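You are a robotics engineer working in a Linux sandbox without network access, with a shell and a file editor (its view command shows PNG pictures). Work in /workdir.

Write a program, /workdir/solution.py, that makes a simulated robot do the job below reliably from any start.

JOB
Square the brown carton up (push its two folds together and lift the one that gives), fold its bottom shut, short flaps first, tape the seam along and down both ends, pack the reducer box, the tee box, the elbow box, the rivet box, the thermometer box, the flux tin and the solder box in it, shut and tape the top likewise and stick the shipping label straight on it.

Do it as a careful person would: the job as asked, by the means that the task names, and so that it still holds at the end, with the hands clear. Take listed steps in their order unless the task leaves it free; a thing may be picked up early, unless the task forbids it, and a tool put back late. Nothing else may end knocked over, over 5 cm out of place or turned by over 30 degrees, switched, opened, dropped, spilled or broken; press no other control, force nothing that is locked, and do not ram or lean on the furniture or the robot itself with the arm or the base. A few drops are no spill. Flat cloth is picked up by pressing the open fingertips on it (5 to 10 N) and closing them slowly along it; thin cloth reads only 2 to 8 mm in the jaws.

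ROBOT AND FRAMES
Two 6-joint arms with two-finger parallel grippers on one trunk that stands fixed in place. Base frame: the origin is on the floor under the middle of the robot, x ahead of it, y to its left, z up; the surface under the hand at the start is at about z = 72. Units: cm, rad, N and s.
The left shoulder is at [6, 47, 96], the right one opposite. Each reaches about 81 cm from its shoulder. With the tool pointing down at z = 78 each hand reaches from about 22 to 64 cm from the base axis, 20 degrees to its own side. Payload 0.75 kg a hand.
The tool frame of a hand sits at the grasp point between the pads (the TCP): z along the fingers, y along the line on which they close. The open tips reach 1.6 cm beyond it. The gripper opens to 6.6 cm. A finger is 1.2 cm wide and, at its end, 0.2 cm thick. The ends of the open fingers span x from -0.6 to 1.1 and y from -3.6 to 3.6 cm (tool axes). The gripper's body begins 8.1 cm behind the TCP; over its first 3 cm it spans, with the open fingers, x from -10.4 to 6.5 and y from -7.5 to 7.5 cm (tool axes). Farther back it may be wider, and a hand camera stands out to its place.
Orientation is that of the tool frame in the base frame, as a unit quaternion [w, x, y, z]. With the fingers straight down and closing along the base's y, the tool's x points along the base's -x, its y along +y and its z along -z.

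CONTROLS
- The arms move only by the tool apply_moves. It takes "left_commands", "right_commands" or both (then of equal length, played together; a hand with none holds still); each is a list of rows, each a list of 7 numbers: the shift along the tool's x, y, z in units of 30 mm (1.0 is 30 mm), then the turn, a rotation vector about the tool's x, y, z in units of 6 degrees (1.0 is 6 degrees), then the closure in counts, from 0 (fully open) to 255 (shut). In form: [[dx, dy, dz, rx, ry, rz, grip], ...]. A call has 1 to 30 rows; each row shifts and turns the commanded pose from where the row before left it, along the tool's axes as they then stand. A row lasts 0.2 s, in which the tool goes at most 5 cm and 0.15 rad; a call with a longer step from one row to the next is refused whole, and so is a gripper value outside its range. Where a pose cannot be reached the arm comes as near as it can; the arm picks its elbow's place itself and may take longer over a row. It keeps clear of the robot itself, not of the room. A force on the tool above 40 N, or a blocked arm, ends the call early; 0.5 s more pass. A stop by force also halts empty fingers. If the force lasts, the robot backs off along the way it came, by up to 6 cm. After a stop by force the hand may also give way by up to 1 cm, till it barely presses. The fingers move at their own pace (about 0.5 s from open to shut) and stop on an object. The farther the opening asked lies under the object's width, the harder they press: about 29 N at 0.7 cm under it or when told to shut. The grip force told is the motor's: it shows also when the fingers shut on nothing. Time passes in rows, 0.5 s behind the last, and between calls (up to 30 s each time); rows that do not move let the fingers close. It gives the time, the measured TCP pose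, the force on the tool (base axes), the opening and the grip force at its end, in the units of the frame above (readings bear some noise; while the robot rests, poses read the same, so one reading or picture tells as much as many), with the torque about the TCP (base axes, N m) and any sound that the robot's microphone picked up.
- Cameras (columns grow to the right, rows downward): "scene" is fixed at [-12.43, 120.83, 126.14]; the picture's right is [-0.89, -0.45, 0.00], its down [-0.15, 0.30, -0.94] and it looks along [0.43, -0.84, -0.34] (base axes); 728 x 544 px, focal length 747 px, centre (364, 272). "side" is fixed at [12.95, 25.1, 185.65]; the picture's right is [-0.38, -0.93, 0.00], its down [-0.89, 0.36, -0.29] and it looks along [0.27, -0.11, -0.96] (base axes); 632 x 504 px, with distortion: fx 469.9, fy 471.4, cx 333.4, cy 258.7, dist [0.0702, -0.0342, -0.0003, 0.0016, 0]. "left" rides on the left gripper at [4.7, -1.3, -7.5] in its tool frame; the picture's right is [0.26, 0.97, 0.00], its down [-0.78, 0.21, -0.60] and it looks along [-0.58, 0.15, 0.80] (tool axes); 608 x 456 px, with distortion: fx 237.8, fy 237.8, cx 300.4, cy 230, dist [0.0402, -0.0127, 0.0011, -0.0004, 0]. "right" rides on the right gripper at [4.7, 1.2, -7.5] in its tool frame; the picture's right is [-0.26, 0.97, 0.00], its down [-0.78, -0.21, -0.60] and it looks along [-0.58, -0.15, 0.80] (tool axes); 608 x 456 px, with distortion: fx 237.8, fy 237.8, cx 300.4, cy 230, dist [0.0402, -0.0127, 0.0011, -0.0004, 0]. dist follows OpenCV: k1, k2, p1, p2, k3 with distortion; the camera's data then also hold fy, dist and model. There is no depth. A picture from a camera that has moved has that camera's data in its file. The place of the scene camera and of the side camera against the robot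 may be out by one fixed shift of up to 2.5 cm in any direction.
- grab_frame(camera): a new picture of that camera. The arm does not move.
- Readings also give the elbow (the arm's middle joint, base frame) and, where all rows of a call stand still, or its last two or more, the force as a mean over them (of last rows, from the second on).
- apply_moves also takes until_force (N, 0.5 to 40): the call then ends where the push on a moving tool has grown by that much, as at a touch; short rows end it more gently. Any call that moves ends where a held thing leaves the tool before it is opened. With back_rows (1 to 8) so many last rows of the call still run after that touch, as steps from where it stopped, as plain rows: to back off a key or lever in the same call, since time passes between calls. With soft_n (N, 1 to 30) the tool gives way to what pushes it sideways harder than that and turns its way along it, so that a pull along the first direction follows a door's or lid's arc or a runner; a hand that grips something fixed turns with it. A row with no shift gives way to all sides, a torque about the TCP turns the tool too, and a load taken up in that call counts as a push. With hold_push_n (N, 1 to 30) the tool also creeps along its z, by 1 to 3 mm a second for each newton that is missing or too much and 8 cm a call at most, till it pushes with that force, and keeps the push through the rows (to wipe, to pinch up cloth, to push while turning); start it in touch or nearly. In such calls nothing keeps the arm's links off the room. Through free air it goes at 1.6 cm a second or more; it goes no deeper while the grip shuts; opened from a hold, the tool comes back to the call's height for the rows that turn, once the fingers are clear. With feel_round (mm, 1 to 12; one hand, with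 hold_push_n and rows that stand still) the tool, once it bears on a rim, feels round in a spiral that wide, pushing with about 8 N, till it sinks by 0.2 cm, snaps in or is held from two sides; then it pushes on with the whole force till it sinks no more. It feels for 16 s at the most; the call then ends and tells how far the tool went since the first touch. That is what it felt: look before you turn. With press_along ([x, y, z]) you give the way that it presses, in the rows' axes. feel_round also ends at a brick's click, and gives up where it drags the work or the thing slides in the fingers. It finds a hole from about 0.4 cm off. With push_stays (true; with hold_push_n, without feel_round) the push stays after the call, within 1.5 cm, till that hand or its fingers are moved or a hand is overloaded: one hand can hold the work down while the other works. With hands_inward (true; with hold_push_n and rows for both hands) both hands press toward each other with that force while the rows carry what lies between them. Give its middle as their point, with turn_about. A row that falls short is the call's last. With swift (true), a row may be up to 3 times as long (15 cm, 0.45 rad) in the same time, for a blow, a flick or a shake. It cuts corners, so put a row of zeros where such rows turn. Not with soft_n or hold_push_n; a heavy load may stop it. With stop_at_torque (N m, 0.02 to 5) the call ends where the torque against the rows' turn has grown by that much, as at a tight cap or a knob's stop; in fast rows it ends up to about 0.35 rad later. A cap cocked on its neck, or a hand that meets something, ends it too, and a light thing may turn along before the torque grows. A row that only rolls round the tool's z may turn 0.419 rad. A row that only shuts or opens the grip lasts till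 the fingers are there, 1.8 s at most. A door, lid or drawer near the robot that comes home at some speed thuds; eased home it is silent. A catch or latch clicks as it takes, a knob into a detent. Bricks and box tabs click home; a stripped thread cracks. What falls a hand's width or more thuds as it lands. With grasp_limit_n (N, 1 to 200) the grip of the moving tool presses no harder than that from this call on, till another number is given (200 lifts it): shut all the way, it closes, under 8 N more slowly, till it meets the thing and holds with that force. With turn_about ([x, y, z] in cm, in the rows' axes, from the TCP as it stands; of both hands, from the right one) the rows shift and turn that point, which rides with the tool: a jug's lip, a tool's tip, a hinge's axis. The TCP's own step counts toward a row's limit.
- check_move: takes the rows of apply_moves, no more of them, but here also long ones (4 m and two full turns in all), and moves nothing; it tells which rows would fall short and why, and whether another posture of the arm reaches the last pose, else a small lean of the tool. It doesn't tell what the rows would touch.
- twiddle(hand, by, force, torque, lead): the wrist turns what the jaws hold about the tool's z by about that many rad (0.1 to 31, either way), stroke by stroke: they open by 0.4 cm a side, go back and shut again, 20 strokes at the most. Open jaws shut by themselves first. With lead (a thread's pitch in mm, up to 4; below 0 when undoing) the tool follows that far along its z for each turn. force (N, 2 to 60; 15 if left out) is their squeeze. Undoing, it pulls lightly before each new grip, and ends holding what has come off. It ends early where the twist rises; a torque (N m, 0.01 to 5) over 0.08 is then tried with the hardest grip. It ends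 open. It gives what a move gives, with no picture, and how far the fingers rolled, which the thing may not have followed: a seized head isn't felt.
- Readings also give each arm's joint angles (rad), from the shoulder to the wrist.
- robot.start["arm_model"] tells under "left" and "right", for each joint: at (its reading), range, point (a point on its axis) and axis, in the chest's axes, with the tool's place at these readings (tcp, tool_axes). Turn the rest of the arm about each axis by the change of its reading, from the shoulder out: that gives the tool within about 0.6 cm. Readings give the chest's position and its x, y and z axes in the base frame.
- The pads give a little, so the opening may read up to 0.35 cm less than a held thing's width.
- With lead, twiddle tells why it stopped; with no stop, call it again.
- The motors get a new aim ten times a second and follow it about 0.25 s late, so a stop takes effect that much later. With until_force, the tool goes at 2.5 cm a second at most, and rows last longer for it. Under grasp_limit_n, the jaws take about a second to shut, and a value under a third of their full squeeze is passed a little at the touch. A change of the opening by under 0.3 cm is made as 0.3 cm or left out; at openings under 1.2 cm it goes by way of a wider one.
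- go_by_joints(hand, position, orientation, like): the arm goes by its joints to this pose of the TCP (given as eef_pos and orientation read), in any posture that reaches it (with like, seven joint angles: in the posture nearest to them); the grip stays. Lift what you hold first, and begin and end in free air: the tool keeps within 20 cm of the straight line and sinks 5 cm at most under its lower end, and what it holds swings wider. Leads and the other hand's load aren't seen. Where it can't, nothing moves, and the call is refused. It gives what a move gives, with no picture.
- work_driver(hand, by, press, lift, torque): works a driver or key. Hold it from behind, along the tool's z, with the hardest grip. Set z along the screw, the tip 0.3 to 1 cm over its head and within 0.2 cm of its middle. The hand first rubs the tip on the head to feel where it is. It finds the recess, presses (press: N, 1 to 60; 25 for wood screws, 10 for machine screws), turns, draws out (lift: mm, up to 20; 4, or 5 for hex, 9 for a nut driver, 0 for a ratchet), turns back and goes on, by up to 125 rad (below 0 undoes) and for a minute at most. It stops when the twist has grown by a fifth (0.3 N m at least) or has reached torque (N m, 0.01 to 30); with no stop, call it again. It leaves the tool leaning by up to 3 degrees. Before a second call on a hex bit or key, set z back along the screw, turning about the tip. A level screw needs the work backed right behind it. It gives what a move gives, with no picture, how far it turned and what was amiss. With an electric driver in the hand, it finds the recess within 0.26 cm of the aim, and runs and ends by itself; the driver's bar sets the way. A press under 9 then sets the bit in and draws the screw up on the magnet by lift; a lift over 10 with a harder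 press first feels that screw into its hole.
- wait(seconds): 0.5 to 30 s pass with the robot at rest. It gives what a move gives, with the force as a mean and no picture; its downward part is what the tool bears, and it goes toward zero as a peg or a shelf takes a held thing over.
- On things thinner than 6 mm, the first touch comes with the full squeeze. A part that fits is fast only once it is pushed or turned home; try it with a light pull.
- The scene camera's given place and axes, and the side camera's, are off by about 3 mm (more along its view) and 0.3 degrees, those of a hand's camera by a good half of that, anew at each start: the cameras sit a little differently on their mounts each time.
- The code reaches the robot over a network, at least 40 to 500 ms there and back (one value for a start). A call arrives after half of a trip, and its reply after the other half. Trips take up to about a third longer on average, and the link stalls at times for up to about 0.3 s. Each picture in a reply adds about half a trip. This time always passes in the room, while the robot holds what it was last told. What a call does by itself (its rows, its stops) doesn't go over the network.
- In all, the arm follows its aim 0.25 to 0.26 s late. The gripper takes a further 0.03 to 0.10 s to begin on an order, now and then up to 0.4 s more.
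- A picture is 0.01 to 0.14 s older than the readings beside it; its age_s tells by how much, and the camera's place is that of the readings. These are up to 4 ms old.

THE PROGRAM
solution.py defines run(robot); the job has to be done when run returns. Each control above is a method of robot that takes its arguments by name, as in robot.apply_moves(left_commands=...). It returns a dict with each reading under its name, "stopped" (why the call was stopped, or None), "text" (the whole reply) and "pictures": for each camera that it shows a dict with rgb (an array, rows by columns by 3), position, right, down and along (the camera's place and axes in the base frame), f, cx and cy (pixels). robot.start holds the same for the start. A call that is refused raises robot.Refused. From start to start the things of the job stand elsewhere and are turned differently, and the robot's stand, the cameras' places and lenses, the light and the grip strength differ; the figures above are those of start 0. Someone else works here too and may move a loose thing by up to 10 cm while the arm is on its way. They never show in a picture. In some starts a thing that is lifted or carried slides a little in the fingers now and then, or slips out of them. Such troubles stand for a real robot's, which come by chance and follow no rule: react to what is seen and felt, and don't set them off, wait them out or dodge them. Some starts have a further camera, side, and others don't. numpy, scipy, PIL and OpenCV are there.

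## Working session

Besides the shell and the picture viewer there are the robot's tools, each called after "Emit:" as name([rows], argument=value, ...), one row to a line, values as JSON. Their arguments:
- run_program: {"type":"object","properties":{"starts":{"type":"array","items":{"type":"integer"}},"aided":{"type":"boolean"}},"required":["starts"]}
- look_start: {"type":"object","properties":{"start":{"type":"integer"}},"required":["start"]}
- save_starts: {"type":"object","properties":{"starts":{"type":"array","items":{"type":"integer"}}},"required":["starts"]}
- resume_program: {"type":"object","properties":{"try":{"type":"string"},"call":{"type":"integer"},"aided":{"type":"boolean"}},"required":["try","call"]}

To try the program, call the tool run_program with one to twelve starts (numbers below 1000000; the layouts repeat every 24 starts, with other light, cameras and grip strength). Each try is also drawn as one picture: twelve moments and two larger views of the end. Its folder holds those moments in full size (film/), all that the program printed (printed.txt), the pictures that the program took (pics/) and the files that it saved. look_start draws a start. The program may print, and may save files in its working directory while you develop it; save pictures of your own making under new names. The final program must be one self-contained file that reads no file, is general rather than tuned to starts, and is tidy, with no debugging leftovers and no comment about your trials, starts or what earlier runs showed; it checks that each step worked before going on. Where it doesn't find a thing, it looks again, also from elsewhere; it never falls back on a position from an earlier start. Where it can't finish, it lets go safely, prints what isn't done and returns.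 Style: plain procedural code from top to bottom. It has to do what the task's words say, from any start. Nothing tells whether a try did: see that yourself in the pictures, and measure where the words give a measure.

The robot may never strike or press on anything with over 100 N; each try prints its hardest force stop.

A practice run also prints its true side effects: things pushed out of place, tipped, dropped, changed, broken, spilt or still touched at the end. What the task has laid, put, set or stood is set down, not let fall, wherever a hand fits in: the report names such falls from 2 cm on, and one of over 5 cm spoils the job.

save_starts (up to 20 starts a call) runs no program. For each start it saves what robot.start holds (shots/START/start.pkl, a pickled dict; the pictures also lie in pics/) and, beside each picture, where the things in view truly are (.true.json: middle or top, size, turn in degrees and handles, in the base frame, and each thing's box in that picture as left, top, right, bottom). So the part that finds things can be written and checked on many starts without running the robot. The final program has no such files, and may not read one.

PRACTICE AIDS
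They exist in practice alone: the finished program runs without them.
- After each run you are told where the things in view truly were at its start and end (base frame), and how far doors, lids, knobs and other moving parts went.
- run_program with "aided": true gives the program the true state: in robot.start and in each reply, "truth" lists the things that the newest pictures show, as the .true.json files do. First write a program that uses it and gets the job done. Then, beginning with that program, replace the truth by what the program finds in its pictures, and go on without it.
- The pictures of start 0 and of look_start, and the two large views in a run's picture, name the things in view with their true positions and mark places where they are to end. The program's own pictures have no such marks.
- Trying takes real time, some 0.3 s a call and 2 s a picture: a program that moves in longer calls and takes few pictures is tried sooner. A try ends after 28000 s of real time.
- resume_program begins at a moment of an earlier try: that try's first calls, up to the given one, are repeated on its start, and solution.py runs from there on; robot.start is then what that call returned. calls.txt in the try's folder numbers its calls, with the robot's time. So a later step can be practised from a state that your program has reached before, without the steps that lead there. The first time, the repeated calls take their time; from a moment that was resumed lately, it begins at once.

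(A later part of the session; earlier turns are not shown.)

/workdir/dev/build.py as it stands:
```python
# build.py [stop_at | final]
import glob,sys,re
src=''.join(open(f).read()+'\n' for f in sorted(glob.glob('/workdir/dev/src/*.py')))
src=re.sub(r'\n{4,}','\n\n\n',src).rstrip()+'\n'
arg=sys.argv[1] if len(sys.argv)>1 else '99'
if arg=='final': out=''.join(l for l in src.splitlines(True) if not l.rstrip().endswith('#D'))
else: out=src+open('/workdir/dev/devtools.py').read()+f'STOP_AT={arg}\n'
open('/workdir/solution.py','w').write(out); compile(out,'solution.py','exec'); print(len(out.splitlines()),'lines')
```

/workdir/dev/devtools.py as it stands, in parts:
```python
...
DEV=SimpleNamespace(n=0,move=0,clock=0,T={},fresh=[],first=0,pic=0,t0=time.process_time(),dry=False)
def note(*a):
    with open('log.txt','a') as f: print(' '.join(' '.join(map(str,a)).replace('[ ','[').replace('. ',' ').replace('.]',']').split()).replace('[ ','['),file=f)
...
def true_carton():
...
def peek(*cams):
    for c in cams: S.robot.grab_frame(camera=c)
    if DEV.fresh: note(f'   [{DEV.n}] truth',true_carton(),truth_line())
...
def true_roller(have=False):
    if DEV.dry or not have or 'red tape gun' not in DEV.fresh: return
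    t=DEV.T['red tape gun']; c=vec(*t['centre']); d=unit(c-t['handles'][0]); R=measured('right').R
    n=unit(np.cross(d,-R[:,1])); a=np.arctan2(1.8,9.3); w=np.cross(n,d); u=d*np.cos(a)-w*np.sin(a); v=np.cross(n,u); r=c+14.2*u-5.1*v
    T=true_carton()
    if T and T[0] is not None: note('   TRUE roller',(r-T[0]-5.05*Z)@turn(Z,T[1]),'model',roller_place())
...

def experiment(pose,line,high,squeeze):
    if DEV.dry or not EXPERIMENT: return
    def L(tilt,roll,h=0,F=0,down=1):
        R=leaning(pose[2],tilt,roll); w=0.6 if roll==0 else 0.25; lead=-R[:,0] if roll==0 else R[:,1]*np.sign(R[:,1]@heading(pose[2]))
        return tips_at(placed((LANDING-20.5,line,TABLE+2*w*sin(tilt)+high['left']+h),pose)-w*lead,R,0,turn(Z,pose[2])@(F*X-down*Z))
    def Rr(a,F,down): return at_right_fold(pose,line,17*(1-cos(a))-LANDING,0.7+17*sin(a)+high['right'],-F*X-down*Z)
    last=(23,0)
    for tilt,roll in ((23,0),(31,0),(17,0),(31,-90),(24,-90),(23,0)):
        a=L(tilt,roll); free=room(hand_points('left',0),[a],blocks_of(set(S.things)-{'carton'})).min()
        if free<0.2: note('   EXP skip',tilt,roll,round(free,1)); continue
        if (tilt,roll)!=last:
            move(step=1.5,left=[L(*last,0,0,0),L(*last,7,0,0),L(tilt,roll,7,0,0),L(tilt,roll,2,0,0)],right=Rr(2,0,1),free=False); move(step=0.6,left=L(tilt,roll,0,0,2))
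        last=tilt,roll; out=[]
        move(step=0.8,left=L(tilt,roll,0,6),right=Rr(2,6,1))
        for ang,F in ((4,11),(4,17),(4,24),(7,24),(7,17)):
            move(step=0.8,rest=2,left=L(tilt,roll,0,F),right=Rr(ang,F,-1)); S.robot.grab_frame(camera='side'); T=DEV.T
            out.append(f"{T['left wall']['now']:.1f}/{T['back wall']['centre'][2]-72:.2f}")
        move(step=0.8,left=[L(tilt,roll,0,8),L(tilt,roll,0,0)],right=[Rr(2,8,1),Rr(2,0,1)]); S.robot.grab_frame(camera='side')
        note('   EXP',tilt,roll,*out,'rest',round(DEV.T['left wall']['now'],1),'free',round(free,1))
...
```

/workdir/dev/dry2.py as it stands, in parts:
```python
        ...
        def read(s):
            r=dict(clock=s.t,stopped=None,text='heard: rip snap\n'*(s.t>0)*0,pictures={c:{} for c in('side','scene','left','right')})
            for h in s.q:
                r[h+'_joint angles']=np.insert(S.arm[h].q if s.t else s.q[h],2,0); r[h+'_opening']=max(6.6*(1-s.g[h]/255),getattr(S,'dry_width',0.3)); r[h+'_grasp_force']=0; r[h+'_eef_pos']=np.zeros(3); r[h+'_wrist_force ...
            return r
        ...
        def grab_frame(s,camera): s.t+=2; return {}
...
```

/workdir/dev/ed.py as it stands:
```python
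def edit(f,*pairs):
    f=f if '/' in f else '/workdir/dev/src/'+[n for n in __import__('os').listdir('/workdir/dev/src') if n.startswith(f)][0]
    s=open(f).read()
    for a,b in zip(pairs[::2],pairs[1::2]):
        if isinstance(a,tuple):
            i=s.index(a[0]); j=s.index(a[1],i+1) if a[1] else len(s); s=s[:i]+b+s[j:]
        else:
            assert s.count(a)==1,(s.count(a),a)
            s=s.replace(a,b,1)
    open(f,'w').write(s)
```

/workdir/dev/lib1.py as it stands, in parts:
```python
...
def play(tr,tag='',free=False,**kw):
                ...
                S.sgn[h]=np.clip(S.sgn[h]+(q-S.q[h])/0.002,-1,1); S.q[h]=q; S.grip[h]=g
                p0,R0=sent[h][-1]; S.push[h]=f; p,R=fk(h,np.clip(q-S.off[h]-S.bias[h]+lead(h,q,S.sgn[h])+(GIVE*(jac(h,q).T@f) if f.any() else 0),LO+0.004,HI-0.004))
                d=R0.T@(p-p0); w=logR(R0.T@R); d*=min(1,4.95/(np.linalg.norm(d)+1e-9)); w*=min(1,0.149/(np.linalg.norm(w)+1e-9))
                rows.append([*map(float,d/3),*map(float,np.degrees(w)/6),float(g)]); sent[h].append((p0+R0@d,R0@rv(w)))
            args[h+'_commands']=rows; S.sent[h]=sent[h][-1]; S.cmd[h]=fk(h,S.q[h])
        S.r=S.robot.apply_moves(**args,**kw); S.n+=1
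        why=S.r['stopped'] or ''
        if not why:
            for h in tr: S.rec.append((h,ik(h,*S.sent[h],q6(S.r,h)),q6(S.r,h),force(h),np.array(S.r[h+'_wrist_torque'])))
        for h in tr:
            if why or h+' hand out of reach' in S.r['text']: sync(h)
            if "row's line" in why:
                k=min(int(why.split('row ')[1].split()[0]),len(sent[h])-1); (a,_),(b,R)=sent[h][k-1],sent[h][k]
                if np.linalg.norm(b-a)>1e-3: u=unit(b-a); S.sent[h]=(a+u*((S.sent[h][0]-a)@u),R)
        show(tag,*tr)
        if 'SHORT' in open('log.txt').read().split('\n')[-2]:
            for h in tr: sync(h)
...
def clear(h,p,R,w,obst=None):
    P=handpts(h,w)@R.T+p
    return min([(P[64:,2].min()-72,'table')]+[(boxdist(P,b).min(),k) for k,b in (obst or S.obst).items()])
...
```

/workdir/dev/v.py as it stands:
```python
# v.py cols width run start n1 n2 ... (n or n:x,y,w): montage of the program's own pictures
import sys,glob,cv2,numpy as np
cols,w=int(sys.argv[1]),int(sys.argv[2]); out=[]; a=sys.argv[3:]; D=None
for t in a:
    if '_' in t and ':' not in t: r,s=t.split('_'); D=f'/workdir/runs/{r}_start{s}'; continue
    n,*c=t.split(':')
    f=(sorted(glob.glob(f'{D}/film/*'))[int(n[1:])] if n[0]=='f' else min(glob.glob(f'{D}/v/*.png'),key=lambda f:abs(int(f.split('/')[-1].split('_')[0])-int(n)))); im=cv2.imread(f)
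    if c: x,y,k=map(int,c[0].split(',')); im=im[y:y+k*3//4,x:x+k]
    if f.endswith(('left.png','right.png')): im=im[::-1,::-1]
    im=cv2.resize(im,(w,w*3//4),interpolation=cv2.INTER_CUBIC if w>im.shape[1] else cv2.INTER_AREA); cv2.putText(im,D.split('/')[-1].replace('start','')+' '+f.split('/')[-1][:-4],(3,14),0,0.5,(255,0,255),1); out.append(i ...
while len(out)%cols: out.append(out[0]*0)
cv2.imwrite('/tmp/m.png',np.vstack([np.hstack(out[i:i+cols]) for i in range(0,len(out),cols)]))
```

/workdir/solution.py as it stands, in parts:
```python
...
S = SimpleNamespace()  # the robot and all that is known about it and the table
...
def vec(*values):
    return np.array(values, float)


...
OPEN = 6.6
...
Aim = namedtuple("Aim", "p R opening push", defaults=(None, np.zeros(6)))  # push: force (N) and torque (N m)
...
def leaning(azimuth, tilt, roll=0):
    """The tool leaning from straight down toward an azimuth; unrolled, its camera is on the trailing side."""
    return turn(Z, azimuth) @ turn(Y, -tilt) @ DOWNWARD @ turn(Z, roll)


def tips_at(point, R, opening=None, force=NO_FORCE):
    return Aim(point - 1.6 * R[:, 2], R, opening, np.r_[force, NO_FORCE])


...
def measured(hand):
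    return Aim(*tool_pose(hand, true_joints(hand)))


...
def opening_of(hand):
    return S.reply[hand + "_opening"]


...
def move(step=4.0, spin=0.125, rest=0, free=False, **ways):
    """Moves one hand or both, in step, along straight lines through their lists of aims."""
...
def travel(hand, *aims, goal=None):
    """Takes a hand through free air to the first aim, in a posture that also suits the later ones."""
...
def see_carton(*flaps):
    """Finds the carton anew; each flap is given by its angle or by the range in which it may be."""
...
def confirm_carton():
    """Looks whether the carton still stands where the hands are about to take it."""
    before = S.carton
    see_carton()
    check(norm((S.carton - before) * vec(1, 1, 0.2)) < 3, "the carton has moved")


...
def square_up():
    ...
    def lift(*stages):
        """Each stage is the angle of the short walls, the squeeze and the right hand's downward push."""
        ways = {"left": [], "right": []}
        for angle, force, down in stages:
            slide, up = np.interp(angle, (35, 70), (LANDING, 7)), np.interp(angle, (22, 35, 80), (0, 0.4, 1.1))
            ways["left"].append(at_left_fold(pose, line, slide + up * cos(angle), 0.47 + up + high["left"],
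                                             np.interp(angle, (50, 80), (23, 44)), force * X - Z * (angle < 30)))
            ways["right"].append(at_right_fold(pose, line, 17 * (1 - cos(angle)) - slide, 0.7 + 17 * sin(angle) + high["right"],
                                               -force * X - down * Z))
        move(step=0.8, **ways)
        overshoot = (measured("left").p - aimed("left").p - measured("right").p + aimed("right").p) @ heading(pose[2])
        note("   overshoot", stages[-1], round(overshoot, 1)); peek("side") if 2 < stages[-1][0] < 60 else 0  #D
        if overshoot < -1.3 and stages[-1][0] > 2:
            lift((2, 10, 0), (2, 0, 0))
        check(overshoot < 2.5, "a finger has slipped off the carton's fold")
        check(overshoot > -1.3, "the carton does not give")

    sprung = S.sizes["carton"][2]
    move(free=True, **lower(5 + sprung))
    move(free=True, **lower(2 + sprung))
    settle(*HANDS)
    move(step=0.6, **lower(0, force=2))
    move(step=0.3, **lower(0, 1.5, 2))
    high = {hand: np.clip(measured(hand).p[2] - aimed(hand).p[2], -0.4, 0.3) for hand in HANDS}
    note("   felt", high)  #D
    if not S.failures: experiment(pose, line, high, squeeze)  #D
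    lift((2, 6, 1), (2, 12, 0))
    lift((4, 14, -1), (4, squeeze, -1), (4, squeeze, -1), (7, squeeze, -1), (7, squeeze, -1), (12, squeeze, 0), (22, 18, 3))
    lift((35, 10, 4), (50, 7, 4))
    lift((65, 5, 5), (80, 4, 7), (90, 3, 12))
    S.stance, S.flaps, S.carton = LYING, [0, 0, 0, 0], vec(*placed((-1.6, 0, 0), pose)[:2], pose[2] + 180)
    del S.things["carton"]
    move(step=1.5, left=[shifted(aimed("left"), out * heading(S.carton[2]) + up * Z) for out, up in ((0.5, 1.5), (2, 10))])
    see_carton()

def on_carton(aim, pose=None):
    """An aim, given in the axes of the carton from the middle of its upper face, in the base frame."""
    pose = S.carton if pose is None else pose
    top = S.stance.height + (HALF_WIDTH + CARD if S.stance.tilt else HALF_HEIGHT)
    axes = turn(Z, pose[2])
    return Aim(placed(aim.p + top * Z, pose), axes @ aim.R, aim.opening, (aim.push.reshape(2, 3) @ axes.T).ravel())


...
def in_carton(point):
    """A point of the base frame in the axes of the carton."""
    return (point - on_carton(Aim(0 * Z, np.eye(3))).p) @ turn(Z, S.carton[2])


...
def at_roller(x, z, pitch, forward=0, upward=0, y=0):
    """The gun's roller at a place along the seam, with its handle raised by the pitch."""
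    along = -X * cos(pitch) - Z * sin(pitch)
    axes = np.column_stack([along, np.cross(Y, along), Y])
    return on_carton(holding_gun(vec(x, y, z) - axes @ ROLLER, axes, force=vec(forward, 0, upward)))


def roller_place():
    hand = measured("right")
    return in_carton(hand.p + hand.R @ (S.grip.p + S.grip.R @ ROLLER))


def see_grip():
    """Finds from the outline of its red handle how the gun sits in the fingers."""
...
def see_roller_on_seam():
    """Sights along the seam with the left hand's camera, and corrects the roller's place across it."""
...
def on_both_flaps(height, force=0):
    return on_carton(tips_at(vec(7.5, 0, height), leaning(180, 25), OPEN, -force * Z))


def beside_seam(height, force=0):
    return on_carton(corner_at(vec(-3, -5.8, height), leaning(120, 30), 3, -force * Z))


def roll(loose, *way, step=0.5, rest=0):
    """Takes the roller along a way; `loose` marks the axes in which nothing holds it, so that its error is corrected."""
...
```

View /tmp/m.png

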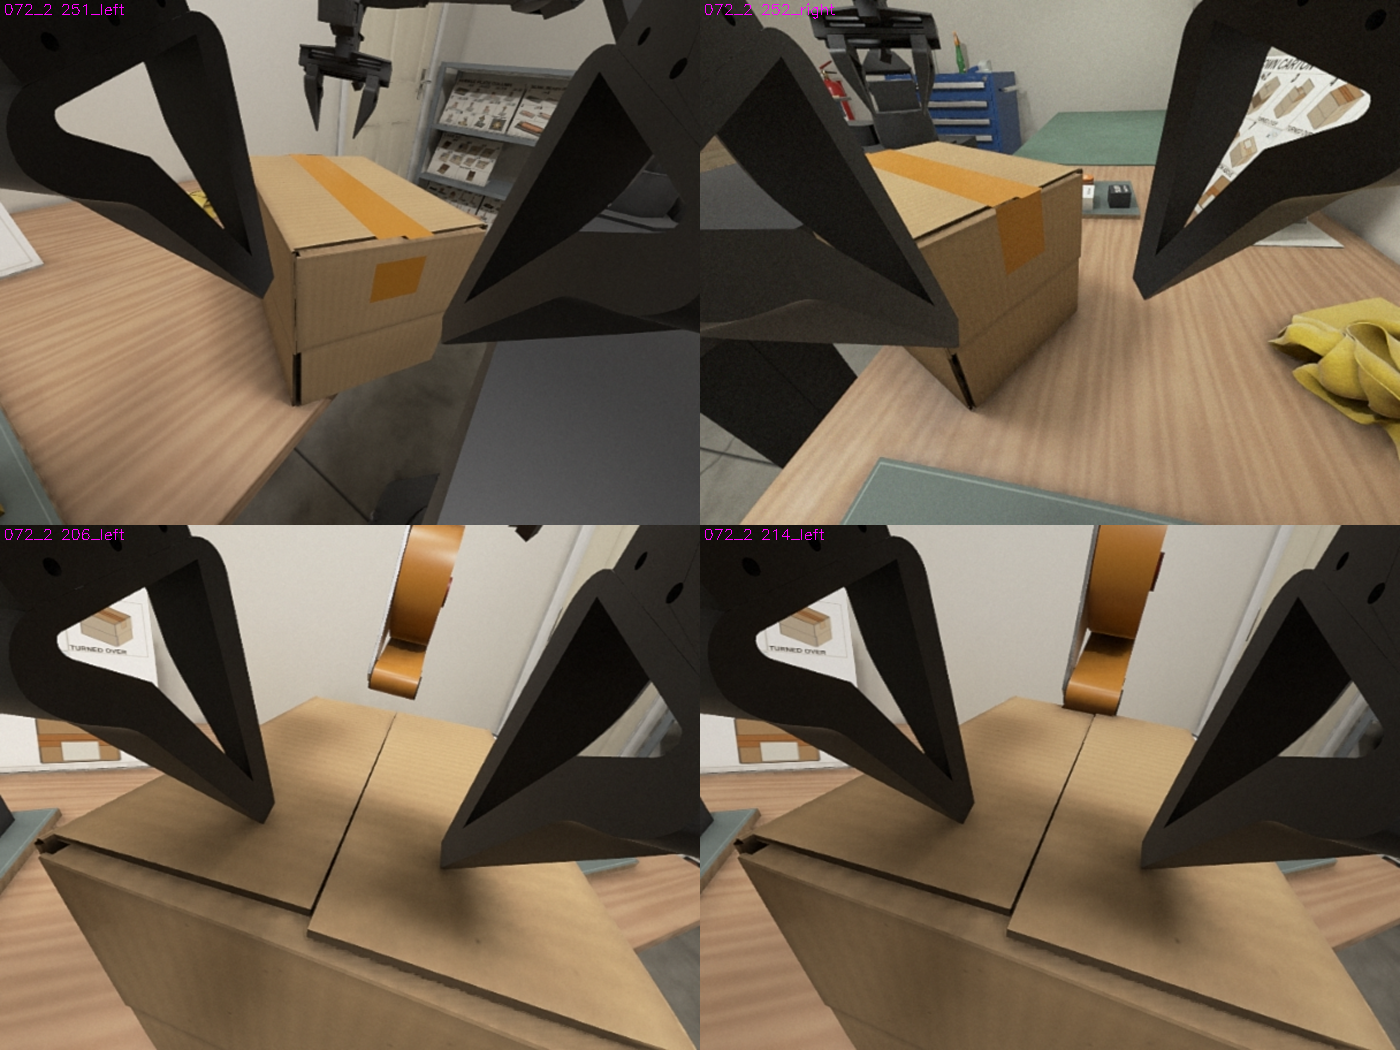

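```bash
cd /workdir/dev && python3 - <<'E'
exec(open('ed.py').read())
edit('70','    if not S.failures: experiment(pose, line, high, squeeze)  #D\n','', '; peek("side") if 2 < stages[-1][0] < 60 else 0','')
s=open('devtools.py').read(); s=s[:s.index('\ndef experiment(')]; open('devtools.py','w').write(s)
s=open('devtools.py').read()
s=s.replace("""o{opening_of(h):.2f}\"""","""o{opening_of(h):.2f}\"+(f" tz{100*m.R[:,2]@S.reply[h+'_wrist_torque']:.0f}" if len(S.arm[h].load)>1 else '')""")
open('devtools.py','w').write(s)
E
cat > exp1.py <<'E'
def probe(tag):
    S.robot.grab_frame(camera='right'); t=DEV.T['red tape gun']; m=measured('right'); c=(vec(*t['centre'])-m.p)@m.R; d=(vec(*t['centre'])-t['handles'][0])@m.R
    hw=true_carton()
    note('  P',tag,'tz',round(100*m.R[:,2]@S.reply['right_wrist_torque']),'o',opening_of('right'),'g',S.reply['right_grasp_force'],'c',c,'twist',round(np.degrees(np.arctan2(d[1],d[0])),1),'model',roller_place(),'box',hw and hw[0],'heard',S.heard); true_roller(True); S.heard.clear()
def run_tape():
    travel("left", on_both_flaps(8), on_both_flaps(0), beside_seam(3))
    confirm_carton()
    move(free=True, left=on_both_flaps(7))
    move(step=1, left=[on_both_flaps(5.3), on_both_flaps(3, 8), on_both_flaps(0.7, 16), on_both_flaps(0.6, 20)])
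    see_carton(90, 90, 90, 90)
    S.lead = np.zeros(3)
    roll(X + Y + Z, (-15.5, 2.5, 100), step=2)
    see_grip(); see_roller_on_seam()
    roll(Y + Z, (-15.5, 2.5, 100), (-15.5, -3, 100), step=1.5)
    for beta,forces in ((100,(2,4,5.5,7)),(125,(3,5,7,9)),(148,(3,5,7,9,12))):
        roll(X+Y+Z,(-15.5,-2.5,beta),step=1.5); probe((beta,'free'))
        for F in forces:
            roll(Y+Z*(F<4),(-13.5,-2.5,beta,F),rest=2); probe((beta,F))
        roll(0*Y,(-13.5,-2.5,beta),(-15.5,-2.5,beta),step=1)
    for z in (-1.5,-0.7,0):
        roll(Y,(-13.5,z,148,7),rest=1); probe((148,'z',z))
    roll(0*Y,(-15,0,148),(-15,3,120),(-11,4,85),step=1.5); probe('up')
    raise SystemExit
E
python3 build.py && cat exp1.py >> ../solution.py; grep CHECKPOINT ../runs/072_start5/log.txt
```

```text
2313 lines
CHECKPOINT 0 look over the table call 0 cpu 0
CHECKPOINT 1 square the carton up call 17 cpu 16
CHECKPOINT 2 stand it on its top call 147 cpu 27
CHECKPOINT 3 fold the short bottom flaps and the far one call 157 cpu 29
CHECKPOINT 4 fold the near bottom flap call 187 cpu 30
CHECKPOINT 5 tape the bottom seam call 202 cpu 32
```

Emit:
resume_program(try="072_start5", call=202, aided=true)

```text
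start 5: the program ran to its end; ended at 417 s after 75 calls; force stops 3, the hardest at 40 N; side effects: order gun is still touched; picture: runs/073_start5/film.png
truly, at the start (base frame, cm): brown carton middle [33.0, 3.1, 72.2], turned -74.0 degrees; reducer box middle [39.8, 50.7, 75.2], turned 8.0 degrees; brown carton inside top [28.8, 1.8, 80.8], turned -74.0 degrees; tee box middle [50.1, 51.7, 74.8], turned 3.0 degrees; elbow box middle [40.5, 42.9, 74.6], turned 7.0 degrees; rivet box middle [50.9, 43.9, 74.5], turned 10.0 degrees; thermometer box middle [41.3, 35.2, 74.7], turned 4.0 degrees; flux tin middle [51.6, 36.2, 74.6], turned 6.0 degrees; solder box middle [42.0, 27.4, 75.0], turned 9.0 degrees; shipping label middle [49.2, -49.0, 80.7], turned -88.0 degrees; brown carton left wall middle [32.0, 6.5, 72.9], turned to 2.0 degrees (shut 90.0, open 0.0); brown carton left bottom flap middle [23.4, 3.9, 72.9], turned to 0.0 degrees (shut 90.0, open 0.0); brown carton front bottom flap middle [24.0, 0.5, 72.2], turned to 0.0 degrees (shut 90.0, open 0.0); brown carton left top flap middle [40.7, 9.0, 72.9], turned to 0.0 degrees (shut 90.0, open 0.0); brown carton front top flap middle [42.0, 5.8, 72.2], turned to 0.0 degrees (shut 90.0, open 0.0); brown carton back wall middle [37.8, -13.2, 73.2], turned to 178.0 degrees (shut 90.0, open 0.0)
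truly, at the end (base frame, cm): brown carton middle [33.8, -5.2, 85.6], turned -32.0 degrees; reducer box middle [39.8, 50.7, 75.2], turned 8.0 degrees; brown carton inside top [38.3, 2.2, 90.1], turned -32.0 degrees; tee box middle [50.1, 51.7, 74.8], turned 3.0 degrees; elbow box middle [40.5, 42.9, 74.6], turned 7.0 degrees; rivet box middle [50.9, 43.9, 74.5], turned 10.0 degrees; thermometer box middle [41.3, 35.2, 74.7], turned 4.0 degrees; flux tin middle [51.6, 36.2, 74.6], turned 6.0 degrees; solder box middle [42.0, 27.4, 75.0], turned 9.0 degrees; shipping label middle [49.2, -49.0, 80.7], turned -88.0 degrees; red tape gun middle [67.9, -16.4, 98.1], turned 146.0 degrees; yellow polishing cloth middle [67.0, -13.4, 73.8], its own corners [[64.2, -12.3, 72.1], [62.7, -22.9, 73.2], [67.7, -20.6, 72.1], [76.1, -1.5, 72.1]], 31% lying open; brown carton right wall middle [49.0, -4.4, 85.6], turned to 87.7 degrees (shut 90.0, open 0.0); brown carton right bottom flap middle [45.4, -2.0, 90.4], turned to 88.9 degrees (shut 90.0, open 0.0); order board middle [46.1, 39.6, 72.6], turned 6.0 degrees; brown carton left wall middle [28.2, 8.4, 85.6], turned to 87.7 degrees (shut 90.0, open 0.0)
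truly, parts that move: brown carton left wall turns from 90 (shut) to 0 (open) degrees: 2 at the start, 2 to 94 on the way, 87.7 at the end; brown carton left bottom flap turns from 90 (shut) to 0 (open) degrees: 0 at the start, 0 to 111.2 on the way, 88.9 at the end; brown carton front bottom flap turns from 90 (shut) to 0 (open) degrees: 0 at the start, -1.4 to 90.3 on the way, 53.1 at the end; brown carton left top flap turns from 90 (shut) to 0 (open) degrees: 0 at the start, -0.5 to 0 on the way, -0.5 at the end; brown carton front top flap turns from 90 (shut) to 0 (open) degrees: 0 at the start, 0 to 2.2 on the way, 0.1 at the end; brown carton back wall turns from 90 (shut) to 0 (open) degrees: 178 at the start, 86 to 178 on the way, 92.3 at the end; brown carton back bottom flap turns from 90 (shut) to 0 (open) degrees: 0 at the start, -3.7 to 90.3 on the way, 53 at the end; brown carton back top flap turns from 90 (shut) to 0 (open) degrees: 0 at the start, -3.7 to 4.3 on the way, -0.5 at the end
Trying to tape the bottom seam: stopped in row 9 (right hand): the force on the tool passed its limit at 40 N (the readings are from after the stop); the commanded pose is now the measured one
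Not done: tape the bottom seam; tip the carton onto its side; stand it on its bottom; spread the top flaps; pack the reducer box; pack the tee box; pack the elbow box; pack the rivet box; pack the thermometer box; pack the flux tin; pack the solder box; fold the short top flaps and the far one; fold the near top flap; tape the top seam; stick the label on
```

```bash
cd /workdir; sed -n '/start_tape\|run_tape/,$p' runs/073_start5/log.txt | grep -v '^roller' | cut -c1-220 | sed -n '4,75p'
```

```text
[217 354] run_tape:2322 l p[32 5.6 93 ] d[-0.2 -0 0.3] a1 F[-3 1 28] o6.56
[218] SEEN run_tape:2323 [39.2 1.8 147.2] [90 90 90 90] 0.51 moved [-0 0.4 -1.6] err [0.2 0.1 -1.8] z 85.6 back b=90 front b=90 left b=90 left wall=88
[219 356] run_tape:2325 r p[58.2 -9.7 111 ] d[0.2 0.2 -1.2] a1 F[10 4 -6] o2.18 tz-7
[220] GRIP true centre [5.8 -2.1 -0.2] pivot -4 seen centre [5.6 -1.7 -0.2] x [-2.9 1.1 -0.2 0.6]
TRUE roller [-15.6 -0.9 1.4] model [-15 -0.5 1.8]
sight seam 0.4 off -0.7 model [-15 -0.5 1.8] contrast 1.05
[222 358] run_tape:2327 r p[58.1 -10.2 107.3] d[-0.1 -0.1 -0.1] a0 F[0 1 -2] o2.18 tz-5
[223 358] run_tape:2329 r p[58.1 -10.2 107 ] d[-0.1 -0.1 -0.1] a1 F[-1 -0 -2] o2.18 tz1
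P (100, 'free') tz 1 o 2.18 g 25.2 c [5.8 -2 -0.1] twist -10.2 model [-15.5 0.1 -2.4] box [39 1.7 85.6] heard []
TRUE roller [-16 -0.2 -2.7] model [-15.5 0.1 -2.4]
[225 361] run_tape:2331 r p[56.4 -8.5 105.9] d[-0.1 0.4 -1.2] a2 F[9 5 -7] o2.18 tz-19
P (100, 2) tz -19 o 2.18 g 25.7 c [5.9 -2.2 -0.2] twist -10.2 model [-12.7 -0.2 -3.3] box [39 1.7 85.6] heard []
TRUE roller [-13.3 -0.4 -3.8] model [-12.7 -0.2 -3.3]
[227 362] run_tape:2331 r p[56.3 -8.5 106.7] d[-0.2 0.5 -1 ] a2 F[10 3 -7] o2.18 tz-39
P (100, 4) tz -39 o 2.18 g 25.7 c [5.9 -2.2 -0.1] twist -11.3 model [-12.5 -0.3 -2.4] box [39 1.7 85.6] heard []
TRUE roller [-13.3 -0.8 -3.1] model [-12.5 -0.3 -2.4]
[229 364] run_tape:2331 r p[56 -8.6 106.6] d[-0.3 0.6 -1.1] a3 F[11 3 -6] o2.18 tz-62
P (100, 5.5) tz -62 o 2.18 g 25.9 c [5.8 -2.2 -0.1] twist -12.6 model [-12.2 -0.1 -2.5] box [39 1.7 85.6] heard []
TRUE roller [-13.4 -0.5 -3.2] model [-12.2 -0.1 -2.5]
[231 365] run_tape:2331 r p[55.9 -8.5 106.8] d[-0.4 0.8 -1 ] a3 F[10 2 -6] o2.21 tz-73
P (100, 7) tz -73 o 2.21 g 26.7 c [5.9 -2.4 -0.1] twist -13.4 model [-11.9 -0.1 -2.3] box [39 1.7 85.6] heard []
TRUE roller [-13.4 -0.6 -3.2] model [-11.9 -0.1 -2.3]
[233 367] run_tape:2332 r p[57.8 -10.5 107.6] d[-0.1 0 -0.2] a0 F[-8 -3 -3] o2.18 tz6
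[234 369] run_tape:2329 r p[64 -14.6 103 ] d[-0.1 -0.1 -0.2] a0 F[-9 -2 -3] o2.18 tz-10
P (125, 'free') tz -10 o 2.18 g 26.7 c [5.8 -1.9 0.1] twist -11.6 model [-15.8 0.4 -2 ] box [39 1.7 85.6] heard []
TRUE roller [-16.2 -0.3 -2.6] model [-15.8 0.4 -2 ]
[236 371] run_tape:2331 r p[62.4 -12.6 101.5] d[-0 0.4 -1.2] a1 F[12 3 -8] o2.18 tz-43 heard: rip
P (125, 3) tz -43 o 2.18 g 25.3 c [5.7 -2 0.1] twist -11.8 model [-13 -0.2 -3.1] box [39 1.7 85.6] heard ['rip']
TRUE roller [-13.6 -1 -3.7] model [-13 -0.2 -3.1]
[238 373] run_tape:2331 r p[62.2 -12.5 101.9] d[-0.1 0.6 -1.3] a1 F[13 3 -8] o2.18 tz-59
P (125, 5) tz -59 o 2.18 g 26.0 c [5.8 -2 0.1] twist -11.8 model [-12.8 -0.2 -2.7] box [39 1.7 85.6] heard []
TRUE roller [-13.4 -1.2 -3.5] model [-12.8 -0.2 -2.7]
[240 374] run_tape:2331 r p[62 -12.4 102 ] d[-0.3 0.8 -1.1] a2 F[12 2 -8] o2.21 tz-74
P (125, 7) tz -74 o 2.21 g 26.9 c [5.8 -2.2 0.2] twist -13.9 model [-12.4 -0.1 -2.4] box [39 1.7 85.6] heard []
TRUE roller [-13.5 -1.2 -3.7] model [-12.4 -0.1 -2.4]
[242 375] run_tape:2331 r p[61.4 -11.6 101.9] d[-0.8 1.7 -1.2] a3 F[13 2 -7] o2.30 tz-83 heard: rip
P (125, 9) tz -83 o 2.3 g 26.8 c [5.6 -2.6 0 ] twist -18.3 model [-11.3 -0.3 -2.3] box [39 1.7 85.6] heard ['rip']
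TRUE roller [-13.5 -1.2 -4.6] model [-11.3 -0.3 -2.3]
[244 377] run_tape:2332 r p[63.7 -14.6 103 ] d[-0.1 -0 -0.2] a0 F[-8 -2 -3] o2.24 tz-9
[245 379] run_tape:2329 r p[67.5 -16.9 96.5] d[-0.1 0.1 -0.1] a1 F[-10 -2 -2] o2.24 tz-25
P (148, 'free') tz -25 o 2.24 g 27.3 c [5.7 -1.9 0.2] twist -15.0 model [-15.5 0.5 -2 ] box [39 1.7 85.6] heard []
TRUE roller [-16.1 -0.5 -3.5] model [-15.5 0.5 -2 ]
[247 382] run_tape:2331 r p[66 -15.1 95.1] d[-0.1 0.4 -1.1] a1 F[14 2 -9] o2.24 tz-43
P (148, 3) tz -43 o 2.24 g 27.0 c [5.9 -2 0.2] twist -14.5 model [-13.1 -0 -3.1] box [39 1.7 85.6] heard []
TRUE roller [-13.6 -1.1 -4.6] model [-13.1 -0 -3.1]
[249 383] run_tape:2331 r p[65.8 -15.1 95.2] d[-0.3 0.5 -1.4] a1 F[15 1 -9] o2.24 tz-69
P (148, 5) tz -69 o 2.24 g 27.0 c [5.8 -2 0.2] twist -14.6 model [-13 0 -3.1] box [39 1.7 85.6] heard []
TRUE roller [-13.5 -1.1 -4.6] model [-13 0 -3.1]
[251 384] run_tape:2331 r p[65.7 -14.9 95.3] d[-0.4 0.6 -1.4] a1 F[10 -2 -9] o2.24 tz-77
P (148, 7) tz -77 o 2.24 g 26.8 c [5.8 -2.1 0.1] twist -15.1 model [-12.9 0 -3.1] box [39 1.7 85.6] heard []
TRUE roller [-13.5 -0.9 -4.9] model [-12.9 0 -3.1]
[253 386] run_tape:2331 r p[65.3 -14.2 95.2] d[-0.9 1.3 -1.4] a2 F[3 -4 -6] o2.34 tz-78
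P (148, 9) tz -78 o 2.34 g 26.6 c [5.6 -2.4 -0 ] twist -19.1 model [-12.2 -0 -3.3] box [39 1.7 85.6] heard []
TRUE roller [-13.5 -0.6 -6.2] model [-12.2 -0 -3.3]
[255 388] run_tape:2331 r p[64.8 -13.4 95.4] d[-1.3 2.1 -1.3] a3 F[10 -2 -7] o2.46 tz-94
P (148, 12) tz -94 o 2.46 g 27.2 c [5.5 -3 0 ] twist -23.4 model [-11.3 -0.1 -3.1] box [39 1.7 85.6] heard []
TRUE roller [-13.4 -0.8 -7.5] model [-11.3 -0.1 -3.1]
[257 390] run_tape:2332 r p[67.7 -16.8 96.4] d[-0 -0.2 -0.2] a1 F[-10 -2 -1] o2.50 tz-17
[258 392] run_tape:2334 r p[65 -13.8 96.3] d[-1.1 1.7 -1.4] a2 F[13 2 -9] o2.46 tz-55
P (148, 'z', -1.5) tz -55 o 2.46 g 26.9 c [5.6 -3 0 ] twist -23.4 model [-11.5 -0.1 -1.6] box [39 1.7 85.6] heard []
TRUE roller [-13.5 -0.8 -6.1] model [-11.5 -0.1 -1.6]
[260 393] run_tape:2334 r p[64.9 -13.7 97 ] d[-1.2 1.9 -1.5] a2 F[10 2 -10] o2.46 tz-56
P (148, 'z', -0.7) tz -56 o 2.46 g 27.1 c [5.6 -3 0.1] twist -23.8 model [-11.4 0 -1.2] box [39 1.7 85.6] heard []
TRUE roller [-13.5 -0.8 -5.6] model [-11.4 0 -1.2]
[262 394] run_tape:2334 r p[64.9 -13.7 97.5] d[-1.1 1.9 -1.6] a2 F[4 -2 -10] o2.46 tz-50
P (148, 'z', 0) tz -50 o 2.46 g 26.8 c [5.6 -3 0.1] twist -23.4 model [-11.4 0 -0.6] box [39 1.7 85.6] heard []
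TRUE roller [-13.4 -0.7 -5 ] model [-11.4 0 -0.6]
[264 397] run_tape:2335 r p[65.5 -14.7 96.4] d[15.7 -9.6 -19 ] a53 F[-5 -1 -3] o2.37 tz-16 STOP row 9 (right hand): the force on the tool passed its limit at 40 N (the readings are from after the
TROUBLE tape the bottom seam stopped in row 9 (right hand): the force on the tool passed its limit at 40 N (the readings are from after the stop); the commanded pose is now the measured one clock: 397.1 left_eef_pos: [32
[266] truth (array([39 , 1.7, 85.6]), 149.0) back b=90 front b=90 left b=90 left wall=88
[267 399] stand_back:2166 l p[32.1 5.6 93.3] d[0.1 0 0.2] a0 F[-2 3 4] o6.59
[268 400] stand_back:2168 l p[29.3 7.3 102.3] d[-0.1 0.1 -0.1] a0 F[1 -1 -3] o6.59
```

```bash
cd /workdir/dev && cat > exp2.py <<'E'
def tz(): return round(100*measured('right').R[:,2]@S.reply['right_wrist_torque'])
def probe(tag):
    S.robot.grab_frame(camera='right'); t=DEV.T['red tape gun']; m=measured('right'); d=(vec(*t['centre'])-t['handles'][0])@m.R
    note('  P',tag,'tz',tz(),'o',opening_of('right'),'twist',round(np.degrees(np.arctan2(d[1],d[0]))+10.9,1)); true_roller(True)
def go(x,z,beta,torque=0,**k):
    dx,dy,dz=S.lead; a=at_roller(x+dx,z+dz,beta,y=dy); move(right=a._replace(push=a.push+np.r_[0,0,0,a.R[:,2]*torque/100]),**k)
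def ramp(x,z,beta,ux,uz,sign,limit=66):
    # ux,uz: way into the surface; sign: of tz when pressing
    roll(X+Y+Z,(x-1.6*ux,z-1.6*uz,beta),step=1.5); roll(X+Y+Z,(x-1.6*ux,z-1.6*uz,beta)); S.heard.clear(); out=[]; t0=None
    for d in np.arange(-1.2,1.5,0.3):
        go(x+d*ux,z+d*uz,beta,rest=1); out.append(f"{tz()}{'*'+S.heard[-1] if S.heard else ''}"); t0=tz() if t0 is None else t0
        if sign*(tz()-t0)>10 or S.heard: break
    out.append(f'| d={d:.1f}')
    for T in range(10,200,10):
        if S.heard or abs(tz())>limit: break
        go(x+d*ux,z+d*uz,beta,sign*T,rest=1); out.append(f"{tz()}{'*'+S.heard[-1] if S.heard else ''}")
    r=measured('right'); lever=in_carton(r.p)-roller_place()
    note('  RAMP',x,z,beta,'lever',lever,*out); probe(''); S.heard.clear()
    go(x-1.6*ux,z-1.6*uz,beta,step=0.6)
def run_tape():
    travel("left", on_both_flaps(8), on_both_flaps(0), beside_seam(3))
    confirm_carton()
    move(free=True, left=on_both_flaps(7))
    move(step=1, left=[on_both_flaps(5.3), on_both_flaps(3, 8), on_both_flaps(0.7, 16), on_both_flaps(0.6, 20)])
    see_carton(90, 90, 90, 90)
    S.lead = np.zeros(3)
    roll(X + Y + Z, (-15.5, 3.5, 100), step=2)
    see_grip(); see_roller_on_seam()
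    ramp(-10,1.5,120,0,-1,-1*SG)
    ramp(-6.5,1.5,120,0,-1,-1*SG)
    ramp(-3,1.5,105,0,-1,-1*SG)
    move(step=1.5, left=[on_both_flaps(0.6), on_both_flaps(5), on_carton(tips_at(vec(9, -11, 5), leaning(150, 25)))])
    ramp(1,1.5,60,0,-1,SG)
    ramp(5,1.5,35,0,-1,SG)
    move(step=2.5, free=True, left=beside_seam(4))
    move(step=1, left=[beside_seam(0.2), beside_seam(0.2, 15)])
    ramp(9,1.5,35,0,-1,SG)
    roll(Y,(15.5,3,32),step=1.5)
    ramp(13.5,-0.7,30,-1,0,1,70)
    ramp(13.5,-2.2,22,-1,0,1,70)
    ramp(13.5,-4,22,-1,0,1,70)
    peek('left','scene')
    raise SystemExit
SG=-1
E
python3 build.py && cat exp2.py >> ../solution.py
```

```text
2313 lines
```

```bash
cd /workdir/dev && sed -i 's/beta,sign\*T,rest=1/beta,-sign*T,rest=1/' exp2.py && python3 build.py && cat exp2.py >> ../solution.py
```

```text
2313 lines
```

Emit:
resume_program(try="072_start5", call=202, aided=true)

```text
start 5: the program ran to its end; ended at 518 s after 170 calls; force stops 0; side effects: order gun is still touched; carton back bottom is still touched; picture: runs/074_start5/film.png
truly, at the start (base frame, cm): brown carton middle [33.0, 3.1, 72.2], turned -74.0 degrees; reducer box middle [39.8, 50.7, 75.2], turned 8.0 degrees; brown carton inside top [28.8, 1.8, 80.8], turned -74.0 degrees; tee box middle [50.1, 51.7, 74.8], turned 3.0 degrees; elbow box middle [40.5, 42.9, 74.6], turned 7.0 degrees; rivet box middle [50.9, 43.9, 74.5], turned 10.0 degrees; thermometer box middle [41.3, 35.2, 74.7], turned 4.0 degrees; flux tin middle [51.6, 36.2, 74.6], turned 6.0 degrees; solder box middle [42.0, 27.4, 75.0], turned 9.0 degrees; shipping label middle [49.2, -49.0, 80.7], turned -88.0 degrees; brown carton left wall middle [32.0, 6.5, 72.9], turned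 to 2.0 degrees (shut 90.0, open 0.0); brown carton left bottom flap middle [23.4, 3.9, 72.9], turned to 0.0 degrees (shut 90.0, open 0.0); brown carton front bottom flap middle [24.0, 0.5, 72.2], turned to 0.0 degrees (shut 90.0, open 0.0); brown carton left top flap middle [40.7, 9.0, 72.9], turned to 0.0 degrees (shut 90.0, open 0.0); brown carton front top flap middle [42.0, 5.8, 72.2], turned to 0.0 degrees (shut 90.0, open 0.0); brown carton back wall middle [37.8, -13.2, 73.2], turned to 178.0 degrees (shut 90.0, open 0.0)
truly, at the end (base frame, cm): brown carton middle [34.4, -6.2, 85.6], turned -30.0 degrees; reducer box middle [39.8, 50.7, 75.2], turned 8.0 degrees; brown carton inside top [38.8, 1.3, 90.1], turned -30.0 degrees; tee box middle [50.1, 51.7, 74.8], turned 3.0 degrees; elbow box middle [40.5, 42.9, 74.6], turned 7.0 degrees; rivet box middle [50.9, 43.9, 74.5], turned 10.0 degrees; thermometer box middle [41.3, 35.2, 74.7], turned 4.0 degrees; flux tin middle [51.6, 36.2, 74.6], turned 6.0 degrees; solder box middle [42.0, 27.4, 75.0], turned 9.0 degrees; shipping label middle [49.2, -49.0, 80.7], turned -88.0 degrees; brown carton back bottom flap middle [41.6, 4.8, 90.7], turned to 90.3 degrees (shut 90.0, open 0.0); brown carton back wall middle [43.7, 8.5, 85.6], turned to 92.3 degrees (shut 90.0, open 0.0); red tape gun middle [18.2, 14.9, 96.6], turned -32.0 degrees; brown carton right bottom flap middle [46.0, -2.6, 90.3], turned to 90.0 degrees (shut 90.0, open 0.0); brown carton front bottom flap middle [36.6, -2.4, 90.7], turned to 89.6 degrees (shut 90.0, open 0.0); brown carton left bottom flap middle [32.2, 5.0, 90.3], turned to 90.0 degrees (shut 90.0, open 0.0)
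truly, parts that move: brown carton left wall turns from 90 (shut) to 0 (open) degrees: 2 at the start, 2 to 87.8 on the way, 87.7 at the end; brown carton left bottom flap turns from 90 (shut) to 0 (open) degrees: 0 at the start, 0 to 90 on the way, 90 at the end; brown carton front bottom flap turns from 90 (shut) to 0 (open) degrees: 0 at the start, 0 to 90.3 on the way, 89.6 at the end; brown carton left top flap turns from 90 (shut) to 0 (open) degrees: 0 at the start, 0 to 0 on the way, 0 at the end; brown carton front top flap turns from 90 (shut) to 0 (open) degrees: 0 at the start, 0 to 0 on the way, 0 at the end; brown carton back wall turns from 90 (shut) to 0 (open) degrees: 178 at the start, 92.2 to 178 on the way, 92.3 at the end; brown carton back bottom flap turns from 90 (shut) to 0 (open) degrees: 52.9 at the start, 52.9 to 90.3 on the way, 90.3 at the end; brown carton right bottom flap turns from 90 (shut) to 0 (open) degrees: 88.9 at the start, 88.9 to 90 on the way, 90 at the end
```

```bash
cd /workdir; grep -A2 'RAMP\|TROUBLE' runs/074_start5/log.txt | cut -c1-260
```

```text
RAMP -10 1.5 120 lever [-13.1 -0.6 15.3] -16 -13 -13 -8 -2 | d=0.0 17 14 25 27 27 32*rip
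P tz 32 o 2.18 twist 0.6
TRUE roller [-9.8 0 1.4] model [-9.3 0.1 1.7]
--
RAMP -6.5 1.5 120 lever [-13.1 -0.4 15.3] -13 -11 -16 -9 -16 -13 -14 -2 | d=0.9 13 15 16 22 39*rip
P tz 39 o 2.18 twist 0.2
TRUE roller [-6.9 -0.1 1.4] model [-6.3 -0.1 1.9]
--
RAMP -3 1.5 105 lever [-8.9 -0.3 18.1] -5 -9 -3 -5 -4 -6 -6 7 | d=0.9 19 18*rip
P tz 18 o 2.18 twist 0.3
TRUE roller [-3.5 -0.6 1.5] model [-2.7 -0.3 1.8]
--
RAMP 1 1.5 60 lever [7.3 -0.3 18.8] 23 24 25 29 27 28 13 10 | d=0.9 -1*rip
P tz -1 o 2.18 twist 0.5
TRUE roller [-0.8 -0.2 1.3] model [0.5 -0.3 1.6]
--
RAMP 5 1.5 35 lever [14.5 -0.4 14 ] 37 41 39 38 37 32 37 21 | d=0.9 15 6 4 -15 -9 -18*rip
P tz -18 o 2.18 twist 0.4
TRUE roller [3.1 -0.2 1.2] model [4.6 0 1.1]
--
RAMP 9 1.5 35 lever [14.5 -0.4 14 ] 30 37 40 42 39 37 37 36 19 | d=1.2 18 12 -7 -6 -11 -21 -19*rip
P tz -19 o 2.18 twist -0.0
TRUE roller [7 -0.6 1.3] model [8.4 0.2 1.1]
--
RAMP 13.5 -0.7 30 lever [15.8 0.1 12.5] 45 39 50 61 | d=-0.3 56 60 62 65 63 61 67 62 67 74
P tz 74 o 2.21 twist 2.2
TRUE roller [13.5 -1.2 -1.3] model [14.5 -0.2 -0.9]
--
RAMP 13.5 -2.2 22 lever [17.2 0.1 10.6] 44 53 52 53 55 | d=0.0 52 53 60 58 62 66 74
P tz 74 o 2.21 twist 2.9
TRUE roller [13.7 -0.9 -3 ] model [14.5 -0 -2.5]
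--
RAMP 13.5 -4 22 lever [17.2 0.1 10.5] 43 47 45 54 | d=-0.3 58 55 57 65 66 65 68 73
P tz 73 o 2.21 twist 2.2
TRUE roller [13.4 -0.9 -4.8] model [14.4 -0.1 -4.5]
```

```bash
cd /workdir/dev && ls ../runs/074_start5/v | tail -4; python3 v.py 2 700 074_5 372 371 073_5 237 243
```

```text
371_left.pkl
371_left.png
372_scene.pkl
372_scene.png
```

View /tmp/m.png

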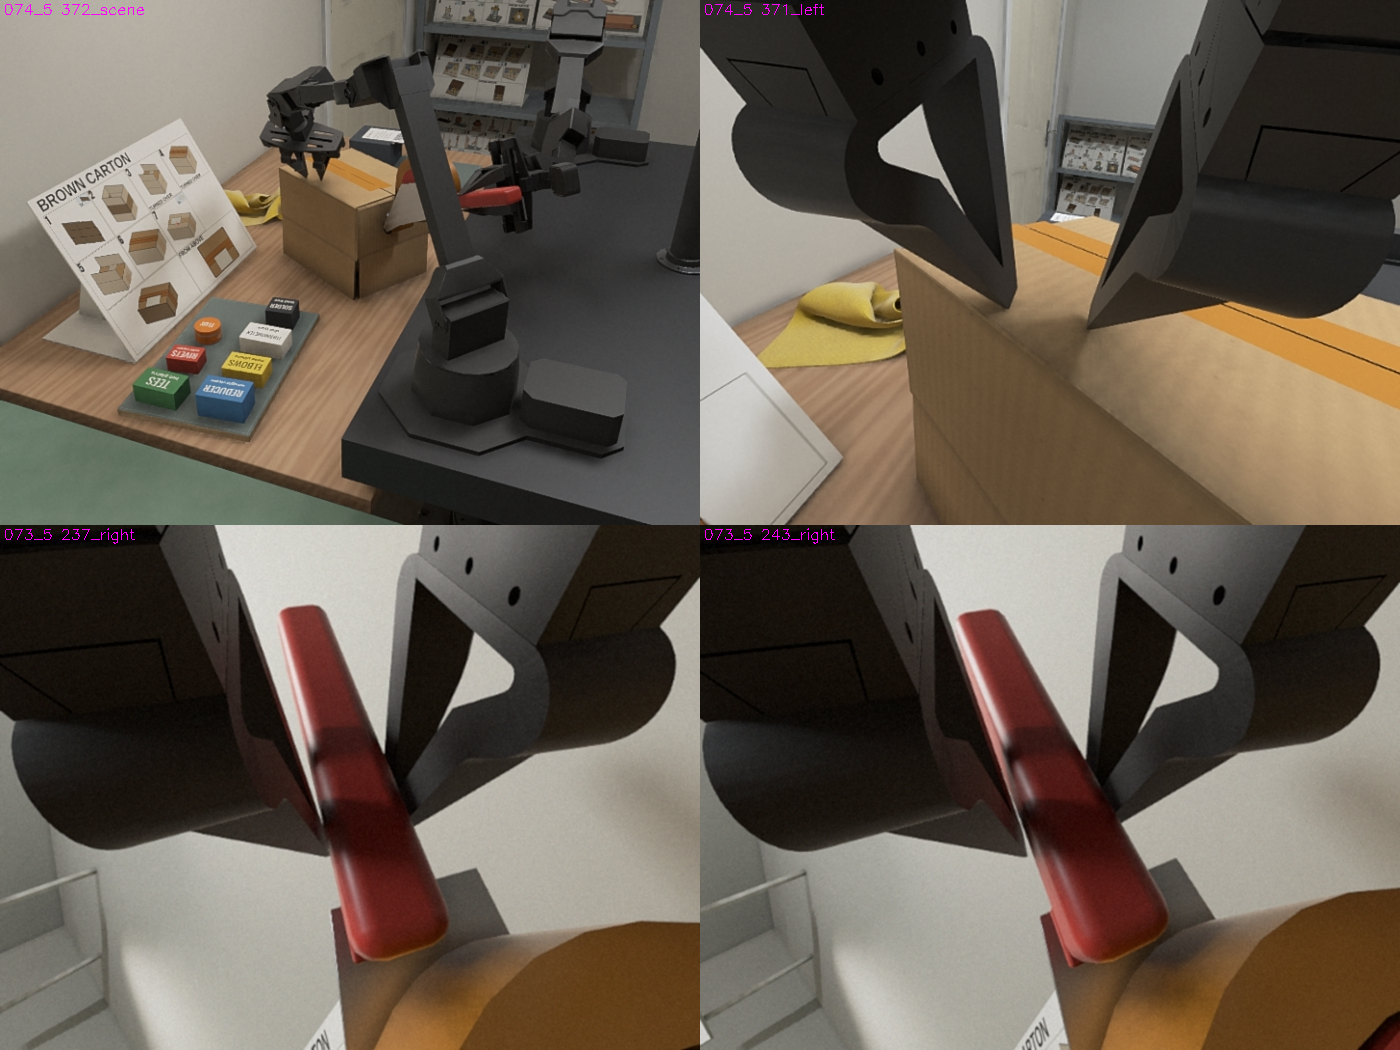

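```bash
cd /workdir/dev && cat > exp3.py <<'E'
def tz(): return round(100*measured('right').R[:,2]@S.reply['right_wrist_torque'])
def probe(tag):
    S.robot.grab_frame(camera='right'); t=DEV.T['red tape gun']; m=measured('right'); d=(vec(*t['centre'])-t['handles'][0])@m.R
    note('  P',tag,'tz',tz(),'o',opening_of('right'),'twist',round(np.degrees(np.arctan2(d[1],d[0]))+10.9,1)); true_roller(True)
def A(x,z,beta,*F):
    dx,dy,dz=S.lead; return at_roller(x+dx,z+dz,beta,*F,y=dy)
def pats(x,z,beta,ux,uz,F=1.5,steps=(1,1.6,2.4,4.8)):
    off=(x-2.8*ux,z-2.8*uz,beta)
    roll(X+Y+Z,off,step=1.5); out=[tz()]
    for st in steps:
        S.heard.clear(); move(step=st,rest=1,right=A(x+0.3*ux,z+0.3*uz,beta,F*ux,F*uz)); out.append(f"{st}:{tz()}{'*'+S.heard[-1] if S.heard else ''}")
        if S.heard or st==steps[-1]: break
        roll(X+Y+Z,off,step=1.5)
    note('  PAT',x,z,beta,*out); probe('')
    move(step=1.5,right=A(*off))
def run_tape():
    travel("left", on_both_flaps(8), on_both_flaps(0), beside_seam(3))
    confirm_carton()
    move(free=True, left=on_both_flaps(7))
    move(step=1, left=[on_both_flaps(5.3), on_both_flaps(3, 8), on_both_flaps(0.7, 16), on_both_flaps(0.6, 20)])
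    see_carton(90, 90, 90, 90)
    S.lead = np.zeros(3)
    roll(X + Y + Z, (-16, 3.5, 105), step=2)
    see_grip(); see_roller_on_seam()
    for z in (-3.8,-2,-0.4): pats(-13.2,z,110,1,0)
    roll(Y,(-16,4,105),(-10,4,90),step=2)
    for x in (-10,-6.5,-3): roll(Y,(x,1.35,85,0,-8),(x,3,85),step=1)
    move(step=1.5, left=[on_both_flaps(0.6), on_both_flaps(5), on_carton(tips_at(vec(9, -11, 5), leaning(150, 25)))])
    for x in (1,4.5): roll(Y,(x,3,85),(x,1.35,85,0,-8),(x,3,85),step=1)
    move(step=2.5, free=True, left=beside_seam(4))
    move(step=1, left=[beside_seam(0.2), beside_seam(0.2, 15)])
    roll(Y,(8,3.5,60),step=1.5); roll(Y,(8,1.35,60,0,-7),(8,3.5,60),(11,3.5,45),step=1); roll(Y,(11,1.35,45,0,-5),(11,3.5,45),step=1)
    roll(Y,(16.5,3,34),step=1.5)
    for z in (-0.4,-2,-3.8): pats(13.9,z,34,-1,0)
    move(left=[beside_seam(0.2), beside_seam(5)]); roll(Y,(18,2,40),(17,9,60),step=1.5)
    travel("left", on_carton(Aim(vec(22, -14, 4), leaning(125, 20), OPEN)))
    peek('left','scene')
    raise SystemExit
E
python3 build.py && cat exp3.py >> ../solution.py
```

```text
2313 lines
```

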